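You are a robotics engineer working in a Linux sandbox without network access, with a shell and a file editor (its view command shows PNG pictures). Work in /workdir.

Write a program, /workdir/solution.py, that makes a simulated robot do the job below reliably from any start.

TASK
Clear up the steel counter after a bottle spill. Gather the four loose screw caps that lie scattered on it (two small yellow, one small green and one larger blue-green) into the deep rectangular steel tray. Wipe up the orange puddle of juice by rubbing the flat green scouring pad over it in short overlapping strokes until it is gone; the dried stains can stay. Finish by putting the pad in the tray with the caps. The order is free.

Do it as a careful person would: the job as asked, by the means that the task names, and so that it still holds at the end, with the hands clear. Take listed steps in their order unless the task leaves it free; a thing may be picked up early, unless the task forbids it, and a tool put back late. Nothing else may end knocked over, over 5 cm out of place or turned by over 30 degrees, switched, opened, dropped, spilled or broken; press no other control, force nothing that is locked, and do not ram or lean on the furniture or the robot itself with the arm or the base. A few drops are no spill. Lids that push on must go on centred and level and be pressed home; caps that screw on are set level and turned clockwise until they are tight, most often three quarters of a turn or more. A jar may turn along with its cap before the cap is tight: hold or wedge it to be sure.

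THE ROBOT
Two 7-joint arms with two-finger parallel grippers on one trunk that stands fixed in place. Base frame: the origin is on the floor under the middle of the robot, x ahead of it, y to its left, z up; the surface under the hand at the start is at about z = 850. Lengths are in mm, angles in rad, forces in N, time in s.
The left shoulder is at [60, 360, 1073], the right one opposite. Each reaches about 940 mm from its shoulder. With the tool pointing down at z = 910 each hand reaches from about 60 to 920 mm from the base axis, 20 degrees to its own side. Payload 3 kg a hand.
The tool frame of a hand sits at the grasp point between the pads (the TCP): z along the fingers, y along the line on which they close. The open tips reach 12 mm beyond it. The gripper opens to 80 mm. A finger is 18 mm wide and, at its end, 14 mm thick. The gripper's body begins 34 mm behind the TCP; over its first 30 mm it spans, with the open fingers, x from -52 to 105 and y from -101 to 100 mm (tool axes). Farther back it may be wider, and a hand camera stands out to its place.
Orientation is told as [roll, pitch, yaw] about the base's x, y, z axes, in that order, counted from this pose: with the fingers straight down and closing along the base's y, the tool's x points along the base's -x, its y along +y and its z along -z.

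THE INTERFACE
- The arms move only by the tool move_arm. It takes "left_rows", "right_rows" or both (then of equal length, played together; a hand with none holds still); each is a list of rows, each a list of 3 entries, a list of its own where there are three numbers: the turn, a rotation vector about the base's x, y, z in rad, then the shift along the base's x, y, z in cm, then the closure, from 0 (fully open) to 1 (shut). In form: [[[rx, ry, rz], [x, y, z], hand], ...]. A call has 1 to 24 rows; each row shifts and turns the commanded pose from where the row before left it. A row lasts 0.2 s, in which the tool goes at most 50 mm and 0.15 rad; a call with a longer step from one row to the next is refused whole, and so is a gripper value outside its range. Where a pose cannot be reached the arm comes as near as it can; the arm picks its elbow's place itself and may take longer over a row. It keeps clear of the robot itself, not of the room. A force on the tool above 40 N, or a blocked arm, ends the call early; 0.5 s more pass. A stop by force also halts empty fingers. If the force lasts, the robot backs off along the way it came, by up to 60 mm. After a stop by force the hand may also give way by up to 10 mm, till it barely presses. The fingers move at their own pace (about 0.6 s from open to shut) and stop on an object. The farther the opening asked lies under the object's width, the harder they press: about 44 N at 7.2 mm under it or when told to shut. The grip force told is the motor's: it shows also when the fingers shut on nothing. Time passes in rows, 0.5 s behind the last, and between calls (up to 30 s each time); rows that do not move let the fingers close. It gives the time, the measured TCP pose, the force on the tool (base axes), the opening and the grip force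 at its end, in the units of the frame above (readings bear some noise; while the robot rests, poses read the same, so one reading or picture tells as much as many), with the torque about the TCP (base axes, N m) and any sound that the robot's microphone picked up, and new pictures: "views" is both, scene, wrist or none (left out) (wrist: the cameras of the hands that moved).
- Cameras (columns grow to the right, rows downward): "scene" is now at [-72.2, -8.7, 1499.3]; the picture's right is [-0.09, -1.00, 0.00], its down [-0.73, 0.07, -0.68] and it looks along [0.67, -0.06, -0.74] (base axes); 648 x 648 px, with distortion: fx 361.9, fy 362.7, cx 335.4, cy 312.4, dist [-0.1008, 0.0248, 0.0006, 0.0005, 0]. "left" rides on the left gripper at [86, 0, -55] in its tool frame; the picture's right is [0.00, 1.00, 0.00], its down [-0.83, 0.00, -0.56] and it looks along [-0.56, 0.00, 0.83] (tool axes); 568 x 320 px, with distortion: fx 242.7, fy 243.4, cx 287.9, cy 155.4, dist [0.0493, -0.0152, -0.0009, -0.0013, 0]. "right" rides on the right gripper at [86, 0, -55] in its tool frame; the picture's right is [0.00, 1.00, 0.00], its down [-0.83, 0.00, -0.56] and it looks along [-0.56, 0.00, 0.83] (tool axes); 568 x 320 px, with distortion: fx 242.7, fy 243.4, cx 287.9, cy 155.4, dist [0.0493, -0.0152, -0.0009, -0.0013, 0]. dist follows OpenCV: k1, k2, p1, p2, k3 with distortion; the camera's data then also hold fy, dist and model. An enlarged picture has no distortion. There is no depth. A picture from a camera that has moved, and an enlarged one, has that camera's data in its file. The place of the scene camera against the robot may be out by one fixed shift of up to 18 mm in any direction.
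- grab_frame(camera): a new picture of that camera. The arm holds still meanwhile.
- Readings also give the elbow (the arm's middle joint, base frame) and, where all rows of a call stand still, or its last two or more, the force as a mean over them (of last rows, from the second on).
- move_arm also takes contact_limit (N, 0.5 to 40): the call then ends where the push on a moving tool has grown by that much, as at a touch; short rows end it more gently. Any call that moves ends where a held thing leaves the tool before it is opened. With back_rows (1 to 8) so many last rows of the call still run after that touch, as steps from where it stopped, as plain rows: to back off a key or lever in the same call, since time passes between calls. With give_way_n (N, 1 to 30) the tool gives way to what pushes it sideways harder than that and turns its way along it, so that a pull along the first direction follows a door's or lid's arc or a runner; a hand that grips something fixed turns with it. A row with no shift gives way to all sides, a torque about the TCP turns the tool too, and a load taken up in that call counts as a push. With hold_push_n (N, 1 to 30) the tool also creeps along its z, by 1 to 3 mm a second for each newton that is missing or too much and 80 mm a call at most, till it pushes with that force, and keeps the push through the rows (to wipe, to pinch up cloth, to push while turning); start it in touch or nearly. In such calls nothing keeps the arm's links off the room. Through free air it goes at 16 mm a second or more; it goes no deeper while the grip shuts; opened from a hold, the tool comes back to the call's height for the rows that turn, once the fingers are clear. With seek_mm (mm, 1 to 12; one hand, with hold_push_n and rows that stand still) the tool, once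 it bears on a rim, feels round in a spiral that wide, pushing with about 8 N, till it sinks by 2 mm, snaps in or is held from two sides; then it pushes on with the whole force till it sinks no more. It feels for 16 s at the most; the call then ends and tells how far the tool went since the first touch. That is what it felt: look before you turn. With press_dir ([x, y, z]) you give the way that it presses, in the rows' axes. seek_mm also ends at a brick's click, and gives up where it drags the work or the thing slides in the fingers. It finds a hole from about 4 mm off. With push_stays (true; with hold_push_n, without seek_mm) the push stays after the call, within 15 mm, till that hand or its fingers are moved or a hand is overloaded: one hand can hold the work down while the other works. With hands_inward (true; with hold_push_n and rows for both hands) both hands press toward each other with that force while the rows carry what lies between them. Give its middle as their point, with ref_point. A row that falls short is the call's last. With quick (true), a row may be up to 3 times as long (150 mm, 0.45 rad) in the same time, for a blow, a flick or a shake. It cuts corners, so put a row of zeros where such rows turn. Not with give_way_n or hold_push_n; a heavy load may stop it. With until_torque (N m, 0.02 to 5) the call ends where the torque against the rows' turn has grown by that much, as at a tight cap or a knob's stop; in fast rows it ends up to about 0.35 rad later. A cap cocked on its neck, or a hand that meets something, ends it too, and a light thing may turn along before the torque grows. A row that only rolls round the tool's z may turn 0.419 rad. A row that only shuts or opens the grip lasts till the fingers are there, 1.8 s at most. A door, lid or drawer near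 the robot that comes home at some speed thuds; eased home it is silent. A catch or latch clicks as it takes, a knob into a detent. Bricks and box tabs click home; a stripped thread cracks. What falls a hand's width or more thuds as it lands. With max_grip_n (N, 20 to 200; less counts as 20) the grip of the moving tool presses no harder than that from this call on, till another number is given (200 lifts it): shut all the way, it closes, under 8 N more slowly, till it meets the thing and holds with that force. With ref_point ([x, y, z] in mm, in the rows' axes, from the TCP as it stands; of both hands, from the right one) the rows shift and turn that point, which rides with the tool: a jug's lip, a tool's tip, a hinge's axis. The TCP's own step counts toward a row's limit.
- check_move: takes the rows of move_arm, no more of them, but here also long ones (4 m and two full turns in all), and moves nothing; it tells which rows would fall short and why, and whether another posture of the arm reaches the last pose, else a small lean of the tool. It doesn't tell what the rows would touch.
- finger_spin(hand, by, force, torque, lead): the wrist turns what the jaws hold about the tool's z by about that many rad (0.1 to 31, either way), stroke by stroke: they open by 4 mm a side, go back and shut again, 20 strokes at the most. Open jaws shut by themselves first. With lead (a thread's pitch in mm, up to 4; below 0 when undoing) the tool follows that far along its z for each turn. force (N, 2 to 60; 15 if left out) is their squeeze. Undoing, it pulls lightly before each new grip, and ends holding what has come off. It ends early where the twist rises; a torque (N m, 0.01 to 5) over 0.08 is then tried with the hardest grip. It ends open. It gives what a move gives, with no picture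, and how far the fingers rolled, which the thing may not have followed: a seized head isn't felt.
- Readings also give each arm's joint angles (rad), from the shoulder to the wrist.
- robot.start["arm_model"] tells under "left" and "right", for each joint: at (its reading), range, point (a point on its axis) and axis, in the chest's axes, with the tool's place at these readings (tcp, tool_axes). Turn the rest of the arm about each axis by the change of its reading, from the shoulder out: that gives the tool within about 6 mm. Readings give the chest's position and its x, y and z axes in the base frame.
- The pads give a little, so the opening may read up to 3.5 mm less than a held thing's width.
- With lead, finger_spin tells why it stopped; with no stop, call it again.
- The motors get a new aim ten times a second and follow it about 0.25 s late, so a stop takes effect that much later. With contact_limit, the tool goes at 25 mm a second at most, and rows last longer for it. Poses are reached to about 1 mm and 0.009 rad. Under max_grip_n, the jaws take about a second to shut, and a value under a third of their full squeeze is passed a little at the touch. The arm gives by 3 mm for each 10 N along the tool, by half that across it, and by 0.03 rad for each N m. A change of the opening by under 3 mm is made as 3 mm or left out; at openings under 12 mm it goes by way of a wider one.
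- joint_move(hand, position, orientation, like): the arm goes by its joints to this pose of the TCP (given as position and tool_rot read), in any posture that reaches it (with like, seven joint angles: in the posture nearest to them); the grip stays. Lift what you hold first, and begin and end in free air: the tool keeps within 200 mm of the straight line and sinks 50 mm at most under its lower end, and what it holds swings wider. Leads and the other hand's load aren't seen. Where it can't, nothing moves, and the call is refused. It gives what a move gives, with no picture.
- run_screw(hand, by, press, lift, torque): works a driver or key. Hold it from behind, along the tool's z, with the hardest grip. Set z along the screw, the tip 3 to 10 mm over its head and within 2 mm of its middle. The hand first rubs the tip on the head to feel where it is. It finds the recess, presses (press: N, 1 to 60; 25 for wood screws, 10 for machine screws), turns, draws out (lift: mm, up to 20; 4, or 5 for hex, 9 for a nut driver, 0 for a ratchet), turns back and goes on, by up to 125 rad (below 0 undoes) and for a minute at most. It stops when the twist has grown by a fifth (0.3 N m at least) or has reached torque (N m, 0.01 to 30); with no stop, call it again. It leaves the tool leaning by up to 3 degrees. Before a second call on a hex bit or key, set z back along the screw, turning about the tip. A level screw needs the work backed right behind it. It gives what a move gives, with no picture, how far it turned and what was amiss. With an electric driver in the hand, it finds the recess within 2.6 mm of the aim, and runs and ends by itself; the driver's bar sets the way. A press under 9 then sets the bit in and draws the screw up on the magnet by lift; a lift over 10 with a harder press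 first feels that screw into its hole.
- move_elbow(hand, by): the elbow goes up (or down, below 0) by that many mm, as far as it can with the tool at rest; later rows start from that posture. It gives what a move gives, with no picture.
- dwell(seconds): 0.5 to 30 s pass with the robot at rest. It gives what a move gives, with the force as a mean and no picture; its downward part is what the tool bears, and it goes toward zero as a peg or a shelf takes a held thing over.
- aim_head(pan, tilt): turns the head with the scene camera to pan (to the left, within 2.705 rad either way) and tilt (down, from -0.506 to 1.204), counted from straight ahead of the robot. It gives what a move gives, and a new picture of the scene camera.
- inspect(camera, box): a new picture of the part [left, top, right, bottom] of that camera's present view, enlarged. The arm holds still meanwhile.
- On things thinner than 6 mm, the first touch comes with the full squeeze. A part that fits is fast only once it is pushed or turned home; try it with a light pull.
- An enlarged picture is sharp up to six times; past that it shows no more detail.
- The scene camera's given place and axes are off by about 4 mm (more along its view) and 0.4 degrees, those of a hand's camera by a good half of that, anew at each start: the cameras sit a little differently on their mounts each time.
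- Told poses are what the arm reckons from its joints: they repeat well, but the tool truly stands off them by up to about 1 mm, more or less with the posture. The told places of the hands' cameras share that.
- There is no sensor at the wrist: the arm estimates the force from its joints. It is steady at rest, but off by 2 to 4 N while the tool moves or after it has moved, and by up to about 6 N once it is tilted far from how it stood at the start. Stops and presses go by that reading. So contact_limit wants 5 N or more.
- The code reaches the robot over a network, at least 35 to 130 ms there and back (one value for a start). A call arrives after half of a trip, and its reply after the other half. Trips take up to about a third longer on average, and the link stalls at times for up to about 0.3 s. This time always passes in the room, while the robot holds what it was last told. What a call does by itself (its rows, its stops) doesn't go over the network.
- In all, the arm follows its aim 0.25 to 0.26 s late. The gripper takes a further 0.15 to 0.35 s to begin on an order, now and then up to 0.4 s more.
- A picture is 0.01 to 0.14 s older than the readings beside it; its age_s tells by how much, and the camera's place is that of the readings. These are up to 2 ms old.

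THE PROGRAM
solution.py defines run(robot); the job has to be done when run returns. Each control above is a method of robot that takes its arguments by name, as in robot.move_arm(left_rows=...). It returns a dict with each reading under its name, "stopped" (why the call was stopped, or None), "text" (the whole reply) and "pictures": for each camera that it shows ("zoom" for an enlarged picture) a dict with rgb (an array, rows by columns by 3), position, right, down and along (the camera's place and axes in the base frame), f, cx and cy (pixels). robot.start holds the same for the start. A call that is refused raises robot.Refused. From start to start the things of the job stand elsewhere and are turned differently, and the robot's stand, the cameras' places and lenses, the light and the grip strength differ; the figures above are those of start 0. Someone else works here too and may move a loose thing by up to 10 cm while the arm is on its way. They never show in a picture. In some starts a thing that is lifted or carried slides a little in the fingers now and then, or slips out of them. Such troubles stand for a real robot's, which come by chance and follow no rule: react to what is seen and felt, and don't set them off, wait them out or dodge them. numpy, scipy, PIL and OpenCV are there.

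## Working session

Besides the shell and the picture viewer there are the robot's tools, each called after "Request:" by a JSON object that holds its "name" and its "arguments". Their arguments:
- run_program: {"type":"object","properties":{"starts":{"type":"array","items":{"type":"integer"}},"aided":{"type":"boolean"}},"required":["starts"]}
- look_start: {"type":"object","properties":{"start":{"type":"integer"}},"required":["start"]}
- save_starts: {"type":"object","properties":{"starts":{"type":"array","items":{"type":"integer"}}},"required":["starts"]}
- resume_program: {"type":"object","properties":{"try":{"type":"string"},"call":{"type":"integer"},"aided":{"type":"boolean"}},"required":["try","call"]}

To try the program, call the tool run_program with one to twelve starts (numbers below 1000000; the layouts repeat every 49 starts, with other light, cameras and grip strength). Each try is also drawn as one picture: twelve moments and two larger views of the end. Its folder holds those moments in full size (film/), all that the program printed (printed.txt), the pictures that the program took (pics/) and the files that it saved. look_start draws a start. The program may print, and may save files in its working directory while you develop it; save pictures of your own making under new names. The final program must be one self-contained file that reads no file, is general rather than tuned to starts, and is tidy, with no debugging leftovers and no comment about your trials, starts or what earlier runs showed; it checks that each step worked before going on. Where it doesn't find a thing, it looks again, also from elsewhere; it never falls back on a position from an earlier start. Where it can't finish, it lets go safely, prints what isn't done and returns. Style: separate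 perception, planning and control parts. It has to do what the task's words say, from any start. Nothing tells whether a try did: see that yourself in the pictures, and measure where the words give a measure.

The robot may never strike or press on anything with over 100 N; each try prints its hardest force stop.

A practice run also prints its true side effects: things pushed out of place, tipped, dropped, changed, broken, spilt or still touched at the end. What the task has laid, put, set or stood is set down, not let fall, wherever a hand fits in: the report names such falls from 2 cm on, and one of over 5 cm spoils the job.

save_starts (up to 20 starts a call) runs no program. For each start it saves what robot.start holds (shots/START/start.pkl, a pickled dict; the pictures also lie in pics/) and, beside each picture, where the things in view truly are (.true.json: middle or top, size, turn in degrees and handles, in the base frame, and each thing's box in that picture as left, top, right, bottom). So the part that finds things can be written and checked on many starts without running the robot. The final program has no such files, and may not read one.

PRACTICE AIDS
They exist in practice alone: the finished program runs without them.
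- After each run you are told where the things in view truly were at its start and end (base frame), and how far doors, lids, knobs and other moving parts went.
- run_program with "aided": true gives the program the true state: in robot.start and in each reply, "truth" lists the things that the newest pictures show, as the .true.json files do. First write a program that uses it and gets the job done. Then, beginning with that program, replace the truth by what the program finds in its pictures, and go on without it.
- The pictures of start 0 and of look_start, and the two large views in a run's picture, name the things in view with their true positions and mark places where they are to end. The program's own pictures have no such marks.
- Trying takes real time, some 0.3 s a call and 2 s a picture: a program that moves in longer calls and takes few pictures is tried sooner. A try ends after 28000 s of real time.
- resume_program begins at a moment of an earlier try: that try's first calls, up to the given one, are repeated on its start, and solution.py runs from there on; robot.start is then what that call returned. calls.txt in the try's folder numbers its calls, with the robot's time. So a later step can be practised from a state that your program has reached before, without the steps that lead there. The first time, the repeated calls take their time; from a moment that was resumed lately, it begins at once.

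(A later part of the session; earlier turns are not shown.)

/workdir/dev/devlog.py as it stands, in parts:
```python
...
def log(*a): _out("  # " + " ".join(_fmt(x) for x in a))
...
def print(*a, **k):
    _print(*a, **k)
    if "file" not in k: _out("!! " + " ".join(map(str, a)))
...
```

Request:
{"name": "run_program", "arguments": {"starts": [492,545,597,1042,2021,3061,4979,9825]}}

```text
start 492: the program ran to its end; ended at 192 s after 66 calls; force stops 0; side effects: none; picture: runs/009_start492/film.png
truly, at the start (base frame, mm): lid middle [498.0, 80.0, 855.0], turned -90.0 degrees; steel pan middle [650.0, -155.0, 900.0], turned -2.0 degrees; lid middle [528.0, -400.0, 855.0], turned -90.0 degrees; lid middle [628.0, -410.0, 861.0], turned -90.0 degrees; lid middle [598.0, 90.0, 855.0], turned -90.0 degrees; scouring pad middle [700.0, 170.0, 855.0]; mug middle [940.0, -330.0, 1497.0], turned -140.0 degrees
truly, at the end (base frame, mm): steel pan middle [650.0, -155.0, 900.0], turned -2.0 degrees; lid middle [696.0, -99.0, 865.0], turned -84.0 degrees; lid middle [568.0, -151.0, 859.0], turned -178.0 degrees; scouring pad middle [631.0, -174.0, 870.0]; nail brush middle [738.0, -550.0, 867.0], turned -102.0 degrees
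truly, parts that move: kitchen scale tare button slides from 0 (shut) to 2 (open) mm: -0 at the start, -0 to -0 on the way, -0 at the end; fridge power switch turns from -9 (shut) to 9 (open) degrees: 9 at the start, 9 to 9 on the way, 9 at the end; fridge thermostat dial turns from -60 (shut) to 60 (open) degrees: 0 at the start, 0 to 0 on the way, 0 at the end; first fridge door turns from 0 (shut) to 105 (open) degrees: 0 at the start, 0 to 0 on the way, 0 at the end
The caps and the pad are in the tray, and the puddle is wiped up.

start 545: the program ran to its end; ended at 189 s after 66 calls; force stops 0; side effects: none; picture: runs/009_start545/film.png
truly, at the start (base frame, mm): lid middle [455.0, 80.0, 855.0], turned -90.0 degrees; steel pan middle [599.0, -173.0, 900.0], turned -7.0 degrees; lid middle [485.0, -400.0, 855.0], turned -90.0 degrees; lid middle [585.0, -410.0, 861.0], turned -90.0 degrees; lid middle [555.0, 90.0, 855.0], turned -90.0 degrees; scouring pad middle [700.0, 170.0, 855.0]; teaspoon middle [865.0, 300.0, 857.0], turned -80.0 degrees; nail brush middle [695.0, -550.0, 867.0], turned -102.0 degrees; tumbler middle [820.0, 500.0, 896.0], turned -90.0 degrees
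truly, at the end (base frame, mm): lid middle [535.0, -223.0, 859.0], turned -104.0 degrees; steel pan middle [599.0, -173.0, 900.0], turned -7.0 degrees; lid middle [542.0, -157.0, 859.0], turned -71.0 degrees; lid middle [623.0, -125.0, 865.0], turned -80.0 degrees; lid middle [539.0, -191.0, 859.0], turned -106.0 degrees; scouring pad middle [603.0, -194.0, 868.0]; nail brush middle [695.0, -550.0, 867.0], turned -102.0 degrees
truly, parts that move: kitchen scale tare button slides from 0 (shut) to 2 (open) mm: -0 at the start, -0 to -0 on the way, -0 at the end; fridge power switch turns from -9 (shut) to 9 (open) degrees: 9 at the start, 9 to 9 on the way, 9 at the end; fridge thermostat dial turns from -60 (shut) to 60 (open) degrees: 0 at the start, 0 to 0 on the way, 0 at the end; first fridge door turns from 0 (shut) to 105 (open) degrees: 0 at the start, 0 to 0 on the way, 0 at the end
The caps and the pad are in the tray, and the puddle is wiped up.

start 597: the program ran to its end; ended at 191 s after 63 calls; force stops 0; side effects: none; picture: runs/009_start597/film.png
truly, at the start (base frame, mm): lid middle [375.0, 130.0, 855.0], turned -90.0 degrees; steel pan middle [518.0, -92.0, 900.0], turned -95.0 degrees; lid middle [405.0, -350.0, 855.0], turned -90.0 degrees; lid middle [505.0, -360.0, 861.0], turned -90.0 degrees; lid middle [475.0, 140.0, 855.0], turned -90.0 degrees; scouring pad middle [650.0, 220.0, 855.0]; mug middle [890.0, -280.0, 1497.0], turned -140.0 degrees; sanitiser bottle trigger middle [979.0, -384.0, 1075.0], turned to -0.0 degrees (shut 0.0, open 20.0); used mug middle [865.0, -320.0, 897.0], turned 110.0 degrees; mug middle [890.0, -410.0, 1497.0], turned -157.0 degrees; side plate middle [950.0, -80.0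, 1460.0], turned -113.0 degrees; lid middle [965.0, -180.0, 956.0], turned -90.0 degrees; side plate middle [950.0, -80.0, 1466.0], turned -69.0 degrees; hand scoop middle [835.0, -120.0, 871.0], turned -85.0 degrees; side plate middle [950.0, -80.0, 1472.0], turned -88.0 degrees; side plate middle [950.0, -80.0, 1479.0], turned -115.0 degrees
truly, at the end (base frame, mm): steel pan middle [518.0, -92.0, 900.0], turned -95.0 degrees; lid middle [466.0, -132.0, 859.0], turned 19.0 degrees; lid middle [569.0, -74.0, 865.0], turned 177.0 degrees; lid middle [506.0, -137.0, 859.0], turned -179.0 degrees; scouring pad middle [505.0, -72.0, 874.0]; nail brush middle [615.0, -500.0, 867.0], turned -102.0 degrees
truly, parts that move: sanitiser bottle trigger turns from 0 (shut) to 20 (open) degrees: -0 at the start, -0 to -0 on the way, -0 at the end; kitchen scale tare button slides from 0 (shut) to 2 (open) mm: -0 at the start, -0 to -0 on the way, -0 at the end; first fridge door turns from 0 (shut) to 105 (open) degrees: 0 at the start, 0 to 0 on the way, 0 at the end; fridge power switch turns from -9 (shut) to 9 (open) degrees: 9 at the start, 9 to 9 on the way, 9 at the end; fridge thermostat dial turns from -60 (shut) to 60 (open) degrees: 0 at the start, 0 to 0 on the way, 0 at the end
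The caps and the pad are in the tray, and the puddle is wiped up.

start 1042: the program ran to its end; ended at 174 s after 63 calls; force stops 0; side effects: none; picture: runs/009_start1042/film.png
truly, at the start (base frame, mm): lid middle [432.0, 80.0, 855.0], turned -90.0 degrees; steel pan middle [643.0, -143.0, 900.0], turned 0.0 degrees; lid middle [462.0, -400.0, 855.0], turned -90.0 degrees; lid middle [562.0, -410.0, 861.0], turned -90.0 degrees; lid middle [532.0, 90.0, 855.0], turned -90.0 degrees; scouring pad middle [700.0, 170.0, 855.0]
truly, at the end (base frame, mm): steel pan middle [643.0, -143.0, 900.0], turned 0.0 degrees; lid middle [693.0, -132.0, 859.0], turned -113.0 degrees; lid middle [619.0, -96.0, 865.0], turned -88.0 degrees; lid middle [588.0, -156.0, 859.0], turned -95.0 degrees; scouring pad middle [632.0, -157.0, 874.0]; nail brush middle [672.0, -550.0, 867.0], turned -102.0 degrees
truly, parts that move: kitchen scale tare button slides from 0 (shut) to 2 (open) mm: -0 at the start, -0 to -0 on the way, -0 at the end; first fridge door turns from 0 (shut) to 105 (open) degrees: 0 at the start, 0 to 0 on the way, 0 at the end; fridge power switch turns from -9 (shut) to 9 (open) degrees: 9 at the start, 9 to 9 on the way, 9 at the end; fridge thermostat dial turns from -60 (shut) to 60 (open) degrees: 0 at the start, 0 to 0 on the way, 0 at the end
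The caps and the pad are in the tray, and the puddle is wiped up.

start 2021: the program ran to its end; ended at 185 s after 63 calls; force stops 0; side effects: none; picture: runs/009_start2021/film.png
truly, at the start (base frame, mm): lid middle [315.0, 30.0, 855.0], turned -90.0 degrees; steel pan middle [456.0, -244.0, 900.0], turned 1.0 degrees; lid middle [345.0, -450.0, 855.0], turned -90.0 degrees; lid middle [445.0, -460.0, 861.0], turned -90.0 degrees; lid middle [415.0, 40.0, 855.0], turned -90.0 degrees; scouring pad middle [600.0, 120.0, 855.0]; clear tub lid middle [875.0, 240.0, 956.0], turned -87.0 degrees; teaspoon middle [725.0, 250.0, 857.0], turned -80.0 degrees; kitchen scale tare button middle [769.0, -35.0, 869.0], slid to -0.0 (shut 0.0, open 2.0); clear tub middle [875.0, 240.0, 900.0], turned -87.0 degrees; kitchen scale middle [855.0, 20.0, 859.0], turned -90.0 degrees; tumbler middle [720.0, 450.0, 896.0], turned -90.0 degrees
truly, at the end (base frame, mm): lid middle [408.0, -294.0, 859.0], turned -115.0 degrees; steel pan middle [456.0, -244.0, 900.0], turned 1.0 degrees; lid middle [427.0, -190.0, 865.0], turned -106.0 degrees; lid middle [406.0, -260.0, 859.0], turned -67.0 degrees; scouring pad middle [471.0, -255.0, 868.0]; nail brush middle [555.0, -600.0, 867.0], turned -102.0 degrees
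truly, parts that move: kitchen scale tare button slides from 0 (shut) to 2 (open) mm: -0 at the start, -0 to -0 on the way, -0 at the end; first fridge door turns from 0 (shut) to 105 (open) degrees: 0 at the start, 0 to 0 on the way, 0 at the end; fridge power switch turns from -9 (shut) to 9 (open) degrees: 9 at the start, 9 to 9 on the way, 9 at the end; fridge thermostat dial turns from -60 (shut) to 60 (open) degrees: 0 at the start, 0 to 0 on the way, 0 at the end
The caps and the pad are in the tray, and the puddle is wiped up.

start 3061: the program ran to its end; ended at 188 s after 63 calls; force stops 0; side effects: none; picture: runs/009_start3061/film.png
truly, at the start (base frame, mm): lid middle [366.0, 30.0, 855.0], turned -90.0 degrees; steel pan middle [541.0, -203.0, 900.0], turned -78.0 degrees; lid middle [396.0, -450.0, 855.0], turned -90.0 degrees; lid middle [496.0, -460.0, 861.0], turned -90.0 degrees; lid middle [466.0, 40.0, 855.0], turned -90.0 degrees; scouring pad middle [650.0, 120.0, 855.0]; nail brush middle [606.0, -600.0, 867.0], turned -102.0 degrees
truly, at the end (base frame, mm): lid middle [514.0, -151.0, 859.0], turned 179.0 degrees; steel pan middle [541.0, -203.0, 900.0], turned -78.0 degrees; lid middle [586.0, -155.0, 865.0], turned 174.0 degrees; lid middle [473.0, -166.0, 859.0], turned -167.0 degrees; scouring pad middle [532.0, -216.0, 871.0]; nail brush middle [606.0, -600.0, 867.0], turned -102.0 degrees
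truly, parts that move: kitchen scale tare button slides from 0 (shut) to 2 (open) mm: -0 at the start, -0 to -0 on the way, -0 at the end; first fridge door turns from 0 (shut) to 105 (open) degrees: 0 at the start, 0 to 0 on the way, 0 at the end; fridge power switch turns from -9 (shut) to 9 (open) degrees: 9 at the start, 9 to 9 on the way, 9 at the end; fridge thermostat dial turns from -60 (shut) to 60 (open) degrees: 0 at the start, 0 to 0 on the way, 0 at the end
The caps and the pad are in the tray, and the puddle is wiped up.

start 4979: the program ran to its end; ended at 175 s after 62 calls; force stops 0; side effects: none; picture: runs/009_start4979/film.png
truly, at the start (base frame, mm): lid middle [313.0, 30.0, 855.0], turned -90.0 degrees; steel pan middle [470.0, -212.0, 900.0], turned -175.0 degrees; lid middle [343.0, -450.0, 855.0], turned -90.0 degrees; lid middle [443.0, -460.0, 861.0], turned -90.0 degrees; lid middle [413.0, 40.0, 855.0], turned -90.0 degrees; scouring pad middle [600.0, 120.0, 855.0]; sanitiser bottle trigger middle [917.0, -483.0, 1075.0], turned to -0.0 degrees (shut 0.0, open 20.0); used mug middle [804.0, -420.0, 897.0], turned 110.0 degrees; nail brush middle [553.0, -600.0, 867.0], turned -102.0 degrees
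truly, at the end (base frame, mm): steel pan middle [470.0, -212.0, 900.0], turned -175.0 degrees; lid middle [496.0, -155.0, 865.0], turned -72.0 degrees; lid middle [526.0, -231.0, 859.0], turned -87.0 degrees; scouring pad middle [458.0, -232.0, 870.0]; nail brush middle [553.0, -600.0, 867.0], turned -102.0 degrees
truly, parts that move: sanitiser bottle trigger turns from 0 (shut) to 20 (open) degrees: -0 at the start, -0 to -0 on the way, -0 at the end; kitchen scale tare button slides from 0 (shut) to 2 (open) mm: -0 at the start, -0 to -0 on the way, -0 at the end; first fridge door turns from 0 (shut) to 105 (open) degrees: 0 at the start, 0 to 0 on the way, 0 at the end; fridge power switch turns from -9 (shut) to 9 (open) degrees: 9 at the start, 9 to 9 on the way, 9 at the end; fridge thermostat dial turns from -60 (shut) to 60 (open) degrees: 0 at the start, 0 to 0 on the way, 0 at the end
The caps and the pad are in the tray, and the puddle is wiped up.

start 9825: the program ran to its end; ended at 181 s after 63 calls; force stops 0; side effects: none; picture: runs/009_start9825/film.png
truly, at the start (base frame, mm): lid middle [317.0, 80.0, 855.0], turned -90.0 degrees; steel pan middle [430.0, -215.0, 900.0], turned -173.0 degrees; lid middle [347.0, -400.0, 855.0], turned -90.0 degrees; lid middle [447.0, -410.0, 861.0], turned -90.0 degrees; lid middle [417.0, 90.0, 855.0], turned -90.0 degrees; scouring pad middle [600.0, 170.0, 855.0]; dinner plate middle [900.0, 140.0, 1462.0], turned -113.0 degrees; dinner plate middle [900.0, 140.0, 1469.0], turned -69.0 degrees; dinner plate middle [900.0, 140.0, 1475.0], turned -88.0 degrees; dinner plate middle [900.0, 140.0, 1481.0], turned -115.0 degrees; mug middle [840.0, -330.0, 1497.0], turned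 -140.0 degrees; sanitiser bottle trigger middle [921.0, -433.0, 1075.0], turned to -0.0 degrees (shut 0.0, open 20.0); mug middle [840.0, -460.0, 1497.0], turned -157.0 degrees; clear tub lid middle [877.0, 290.0, 956.0], turned -87.0 degrees; used mug middle [808.0, -370.0, 897.0], turned 110.0 degrees; nail brush middle [557.0, -550.0, 867.0], turned -102.0 degrees
truly, at the end (base frame, mm): steel pan middle [430.0, -215.0, 900.0], turned -173.0 degrees; lid middle [473.0, -202.0, 859.0], turned -72.0 degrees; lid middle [401.0, -169.0, 865.0], turned -93.0 degrees; lid middle [477.0, -241.0, 859.0], turned -88.0 degrees; scouring pad middle [413.0, -227.0, 874.0]; nail brush middle [557.0, -550.0, 867.0], turned -102.0 degrees
truly, parts that move: sanitiser bottle trigger turns from 0 (shut) to 20 (open) degrees: -0 at the start, -0 to -0 on the way, -0 at the end; first fridge door turns from 0 (shut) to 105 (open) degrees: 0 at the start, 0 to 0 on the way, 0 at the end; fridge power switch turns from -9 (shut) to 9 (open) degrees: 9 at the start, 9 to 9 on the way, 9 at the end; kitchen scale tare button slides from 0 (shut) to 2 (open) mm: -0 at the start, -0 to -0 on the way, -0 at the end; fridge thermostat dial turns from -60 (shut) to 60 (open) degrees: 0 at the start, 0 to 0 on the way, 0 at the end
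The caps and the pad are in the tray, and the puddle is wiped up.
```

```bash
cd /workdir; for d in runs/009_start*; do echo "$d $(grep -c '!!' $d/log.txt) $(grep -c MOVED $d/log.txt) $(grep 'juice' $d/log.txt | tr -d '\n' | sed 's/# juice left//g') $(grep -E 'pad (near|placed)' $d/log.txt | tr -d '\n#') $(grep -o '^\[[0-9]*\]' $d/log.txt | tail -1)"; done; grep -v "tray fit" runs/009_start545/log.txt | tail -34 | cut -c1-150
```

```text
runs/009_start1042 1 0    0 True   0 True    pad near True   pad placed Pad[ 630.  -170.5]90.4/0.72 [1104]
runs/009_start2021 1 0    0 True   0 True    pad near True   pad placed Pad[ 461.4 -259.6]89.9/0.65 [1104]
runs/009_start3061 1 0    0 True   0 True    pad near True   pad placed Pad[ 518.  -205.4]14.2/0.51 [1152]
runs/009_start492 1 0    0 True   0 True    pad near True   pad placed Pad[ 630.2 -181.8]87.3/0.78 [1175]
runs/009_start4979 1 0    0 True   0 True    pad near True   pad placed Pad[ 460.3 -236.5]93.4/0.72 [1030]
runs/009_start545 1 0    0 True   0 True    pad near True   pad placed Pad[ 593.2 -197.1]80.0/0.60 [1246]
runs/009_start597 1 0    0 True   0 True    pad near True   pad placed Pad[497.2 -75.1]176.1/0.69 [1208]
runs/009_start9825 1 0    0 True   0 True    pad near True   pad placed Pad[ 413.5 -236. ]96.9/0.77 [965]
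[174] t=124.2 l Pose[ 571.7 -192.5  995.7]y-96l6 F=[ 0.7  2.3 -0.6] w=40.2 g=0.0  
  # placed [yellow[ 573.  -197.8]0.83x1]
[177] t=126.6 l Pose[ 703.3  170.  1050.2]y-83l0 F=[0.2 1.3 0.6] w=72.3 g=0.1  
  # pad hover Pad[702.  170.5]98.1/0.93 Pose[702.  170.5 871. ]y-82l0
[179] t=128.1 l Pose[701.7 169.7 994. ]y-82l-0 F=[0.5 2.5 1.1] w=72.3 g=0.0  
[184] t=132.5 l Pose[702.2 171.3 900.4]y-82l-0 F=[0.3 1.6 1.6] w=72.3 g=0.1 cont8.0 
  # pad near True
[194] t=134.9 l Pose[702.1 170.5 870.6]y-82l0 F=[0.3 1.9 4.3] w=72.3 g=0.5 cont8.0 
[208] t=136.5 l Pose[703.  170.  867.6]y-82l0 F=[ 0.5  2.  10. ] w=72.3 g=0.1 hold11.0,max_200.0 
[348] t=143.0 l Pose[703.4 169.9 867.2]y-82l0 F=[-0.7  1.5 10.9] w=6.3 g=14.5 hold11.0 
[392] t=144.9 l Pose[701.3 171.4 899.3]y-82l-0 F=[-0.2  2.8 -1.6] w=3.6 g=30.8  
[429] t=146.5 l Pose[586.4 189.  902. ]y-82l0 F=[1.1 1.5 0.3] w=3.6 g=30.7  
[504] t=149.5 l Pose[587.  189.1 871.7]y-82l-0 F=[-0.1  2.5  3.3] w=3.6 g=31.2 cont8.0 stopped in row 11 (left hand): the force on the tool changed by
[540] t=150.7 l Pose[587.  188.7 869.5]y-82l-0 F=[-0.2  2.7  6.8] w=3.6 g=31.0 hold9.0 
[678] t=156.1 l Pose[535.7 214.4 868.4]y-82l-0 F=[5.  2.8 7.3] w=3.6 g=31.0 hold9.0 
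[804] t=161.4 l Pose[552.  248.5 868.2]y-82l-0 F=[-5.8 -0.8  8.1] w=3.9 g=30.6 hold9.0 
[828] t=162.4 l Pose[575.4 253.9 868.3]y-82l-0 F=[-6.   1.5 10.9] w=3.9 g=30.6 hold9.0 
[863] t=163.8 l Pose[577.7 255.1 902.7]y-82l-0 F=[ 0.5  2.5 -1.4] w=3.6 g=31.8  
[906] t=165.6 l Pose[701.1 180.1 901. ]y-82l-0 F=[-1.   1.9  0.9] w=3.6 g=31.4  
  # juice left 0 True
  # rest Pose[ 607.5 -192.3  868. ]y-96l6 17.20 676.33
[994] t=169.2 l Pose[ 607.4 -192.  1010.7]y-96l6 F=[-2.   1.1  0.5] w=3.6 g=31.4  
[1171] t=176.5 l Pose[ 608.  -193.1  875.5]y-97l6 F=[-1.1  2.5  4.6] w=3.6 g=31.0 cont8.0 stopped in row 23 (left hand): the force on the tool changed
[1214] t=178.2 l Pose[ 607.5 -192.3  874.1]y-97l6 F=[1.3 2.8 3.5] w=71.7 g=0.2  
[1235] t=180.0 l Pose[ 606.9 -191.7 1008.8]y-97l6 F=[-0.6  1.9 -0.7] w=71.7 g=0.1  
  # pad placed Pad[ 593.2 -197.1]80.0/0.60
[1239] t=182.8 l Pose[ 489.   133.6 1180.2]y-20l-14 F=[0.9 2.6 0.8] w=14.4 g=0.0  
[1239] t=182.8 r Pose[ 489.3 -486.9 1179.8]y20l-14 F=[ 0.4 -0.3 -0.6] w=13.8 g=0.0  
[1242] t=185.8 r Pose[ 599.5 -175.1 1109.2]y90l-17 F=[ 0.3  1.  -1.1] w=80.1 g=0.0  
  # survey Tray[ 599.8 -174.5]174.1 stored [yellow[ 541.4 -157.5]0.83x1 yellow[ 538.5 -191.3]0.80x1 green[ 570.4 -226.4]0.84x1 teal[ 630.4 -130.1]0.89
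[1246] t=188.8 l Pose[ 490.6  135.8 1180.2]y-20l-15 F=[0.8 3.9 0.7] w=14.4 g=0.2  
[1246] t=188.8 r Pose[ 488.8 -484.5 1181.2]y20l-14 F=[1.2 1.2 0.1] w=14.4 g=0.1  
  # juice left 0 True
!! The caps and the pad are in the tray, and the puddle is wiped up.
```

View /workdir/runs/009_start492/film.png

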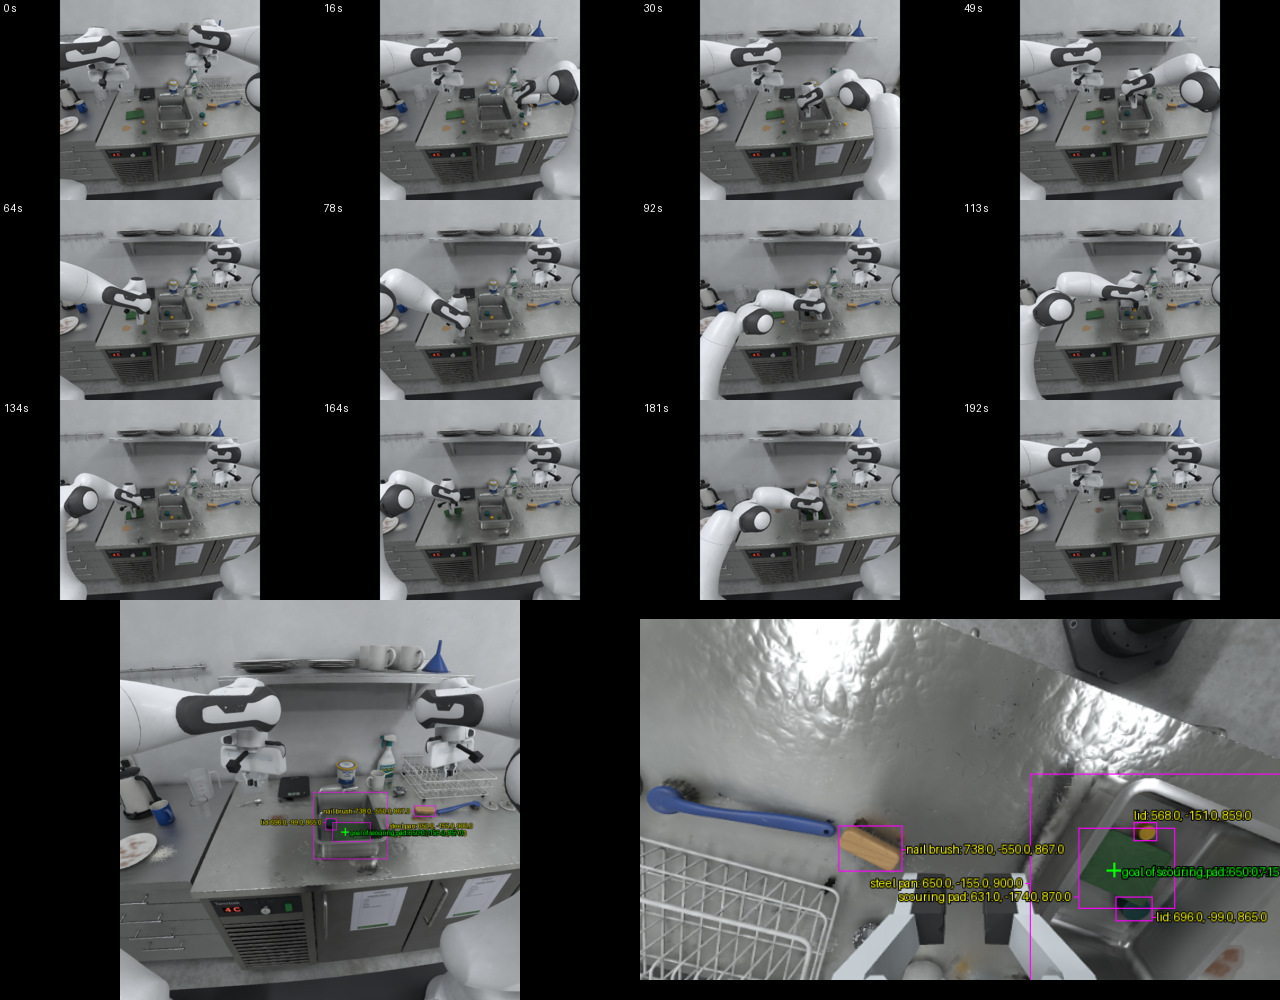

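```bash
cd /workdir && cat > dev/summ.py <<'E'
import sys,glob,re
import numpy as np
for d in sorted(glob.glob(f'runs/{sys.argv[1]}_start*')):
    L=open(d+'/log.txt').read()
    sv=re.search(r'survey .* loose (.*)',L).group(1)
    first=[(k,np.array([float(x),float(y)])) for k,x,y in re.findall(r'(\w+)\[\s*(-?[\d.]+)\s+(-?[\d.]+)\s*\]',sv)]
    out=[]
    for k,x,y in re.findall(r'hover (\w+)\[\s*(-?[\d.]+)\s+(-?[\d.]+)\s*\]',L):
        out.append('%s%.0f'%(k[0],min([np.linalg.norm(p-[float(x),float(y)]) for n,p in first if n==k]+[999])))
    w=re.findall(r'w=(\S+) g=\S+ max_25',L)
    print(d[9:],' '.join(out),'| w',' '.join(w),'| nearNone',L.count('near None'),'moved',L.count('MOVED'),'|',re.findall(r'juice left (\d+)',L),[m[:70] for m in re.findall(r'!! (Look.*|Not.*)',L)])
E
python3 dev/summ.py 008; python3 dev/summ.py 009; cat runs/009_start492/calls.txt | head -5 | cut -c1-200
```

```text
start1 t3 y6 g3 y4 | w 46.5 26.4 26.4 26.4 | nearNone 0 moved 0 | [] []
start11 t5 y5 g3 y2 | w 47.2 26.4 26.2 26.2 | nearNone 0 moved 0 | [] []
start12 t2 y4 g3 y4 | w 46.7 26.2 26.2 26.2 | nearNone 0 moved 0 | [] []
start2 t2 y4 g3 g3 y5 | w 46.8 26.2 26.2 26.4 | nearNone 2 moved 0 | [] []
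start25 t9 y2 g2 y0 | w 47.2 26.4 26.2 26.2 | nearNone 0 moved 0 | [] []
start27 t6 y3 g1 y3 | w 47.5 26.2 26.3 26.3 | nearNone 0 moved 0 | [] []
start29 t3 y2 g2 y2 | w 47.6 26.2 26.2 26.2 | nearNone 0 moved 0 | [] []
start3 t1 y2 g2 y1 | w 46.8 26.3 26.3 26.3 | nearNone 0 moved 0 | [] []
start4 t4 y4 g1 y1 | w 46.8 26.4 26.4 26.4 | nearNone 0 moved 0 | [] []
start7 t3 y6 g5 y3 | w 47.0 26.3 26.6 26.5 | nearNone 0 moved 0 | [] []
start1042 t3 y3 g3 y3 P3 | w 46.4 26.1 26.1 26.1 | nearNone 0 moved 0 | ['0', '0'] []
start2021 t3 y2 g4 y3 P9 | w 46.5 26.2 26.2 26.2 | nearNone 0 moved 0 | ['0', '0'] []
start3061 t2 y1 g3 y4 P10 | w 46.8 26.4 26.7 26.4 | nearNone 0 moved 0 | ['0', '0'] []
start492 t2 y2 g4 g4 y2 P3 | w 46.6 26.3 26.3 26.3 | nearNone 2 moved 0 | ['0', '0'] []
start4979 t4 y6 g3 y2 P1 | w 47.1 26.2 26.2 26.2 | nearNone 0 moved 0 | ['0', '0'] []
start545 t2 y3 g0 g1 y2 P2 | w 47.4 26.4 26.4 26.4 | nearNone 2 moved 0 | ['0', '0'] []
start597 t2 y4 g1 y3 P6 | w 47.3 26.5 26.5 26.5 | nearNone 0 moved 0 | ['0', '0'] []
start9825 t3 y3 g5 y5 P11 | w 47.3 26.4 26.4 26.4 | nearNone 0 moved 0 | ['0', '0'] []
1 3.8 s move_arm
2 6.8 s move_arm
3 10.0 s move_arm
4 11.1 s move_arm
5 15.6 s move_arm
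```

```bash
cd /workdir; ls; wc -l src/*.py dev/*.py; cat dev/build.sh; cat dev/devlog.py
```

```text
__pycache__
dev
pics
runs
shots
solution.py
src
start0
  161 src/p0_head.py
  326 src/p1_perception.py
  234 src/p2_planning.py
  618 src/p3_control.py
   19 dev/data.py
   42 dev/devlog.py
   25 dev/e1.py
   40 dev/e2.py
   63 dev/lib.py
   14 dev/mont.py
   11 dev/summ.py
   20 dev/t1.py
   25 dev/t10.py
   29 dev/t2.py
   21 dev/t3.py
   17 dev/t4.py
   22 dev/t5.py
   29 dev/t6.py
   17 dev/t7.py
   21 dev/t8.py
    9 dev/t9.py
 1763 total
#!/bin/bash
cd /workdir
cat src/p0_head.py src/p1_perception.py src/p2_planning.py src/p3_control.py dev/devlog.py > solution.py
[ -n "$1" ] && echo "$1" >> solution.py
python3 -m py_compile solution.py


# ---- development logging
import time as _time
_T0 = _time.time()
np.set_printoptions(precision=1, suppress=True)
def _fmt(x):
    if isinstance(x, Cap): return f"{x.kind.colour}{x.xy}{x.fit:.2f}x{x.sightings}"
    if isinstance(x, Tray): return f"Tray{x.xy}{math.degrees(x.yaw):.1f}"
    if isinstance(x, Pad): return f"Pad{x.xy}{math.degrees(x.yaw):.1f}/{x.fit:.2f}"
    if isinstance(x, Pose): return f"Pose{x.position}y{math.degrees(x.yaw):.0f}l{math.degrees(x.lean):.0f}"
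    if isinstance(x, list): return "[" + " ".join(_fmt(y) for y in x) + "]"
    if isinstance(x, float): return f"{x:.2f}"
    return str(x)
_LOG = None
def _out(text):
    global _LOG
    if _LOG is None: _LOG = open("log.txt", "w")
    print(text, file=_LOG, flush=True)
def log(*a): _out("  # " + " ".join(_fmt(x) for x in a))
def log_move(rig, arm, reply, options):
    o = ",".join(f"{k[:4]}{v}" for k, v in options.items())
    _out(f"[{_time.time()-_T0:.0f}] t={reply['clock']:.1f} {arm.side[0]} {_fmt(arm.pose)} F={arm.reading('contact_force')} w={arm.opening} g={arm.reading('grip_force')} {o} {(reply['stopped'] or '')[:130]}")
    if reply.get("truth") and reply.get("pictures"):
        _out("      T " + " ".join(f"{t['name'][:5]}{[round(v) for v in t['centre']]}" + (f"tilt{t['tilt']}" if t.get('tilt') else "") + (f"y{t['yaw']:.0f}" if t['name']=='steel pan' else "") for t in reply["truth"]
              if t["name"] in ("steel pan", "scouring pad") or (t["name"] == "lid" and t["size"][0] < 60)))
_print = print
def print(*a, **k):
    _print(*a, **k)
    if "file" not in k: _out("!! " + " ".join(map(str, a)))
def dev_survey_only():
    def go(self):
        self.survey()
    Job.run = go
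def dev_caps_only():
    def go(self):
        self.persist(self.gather_caps); self.persist(self.survey); print(self.undone()[:-2])
    Job.run = go
def dev_pad_only():
    def go(self):
        self.persist(self.use_pad); self.persist(self.final_check); print(self.undone())
    Job.run = go
```

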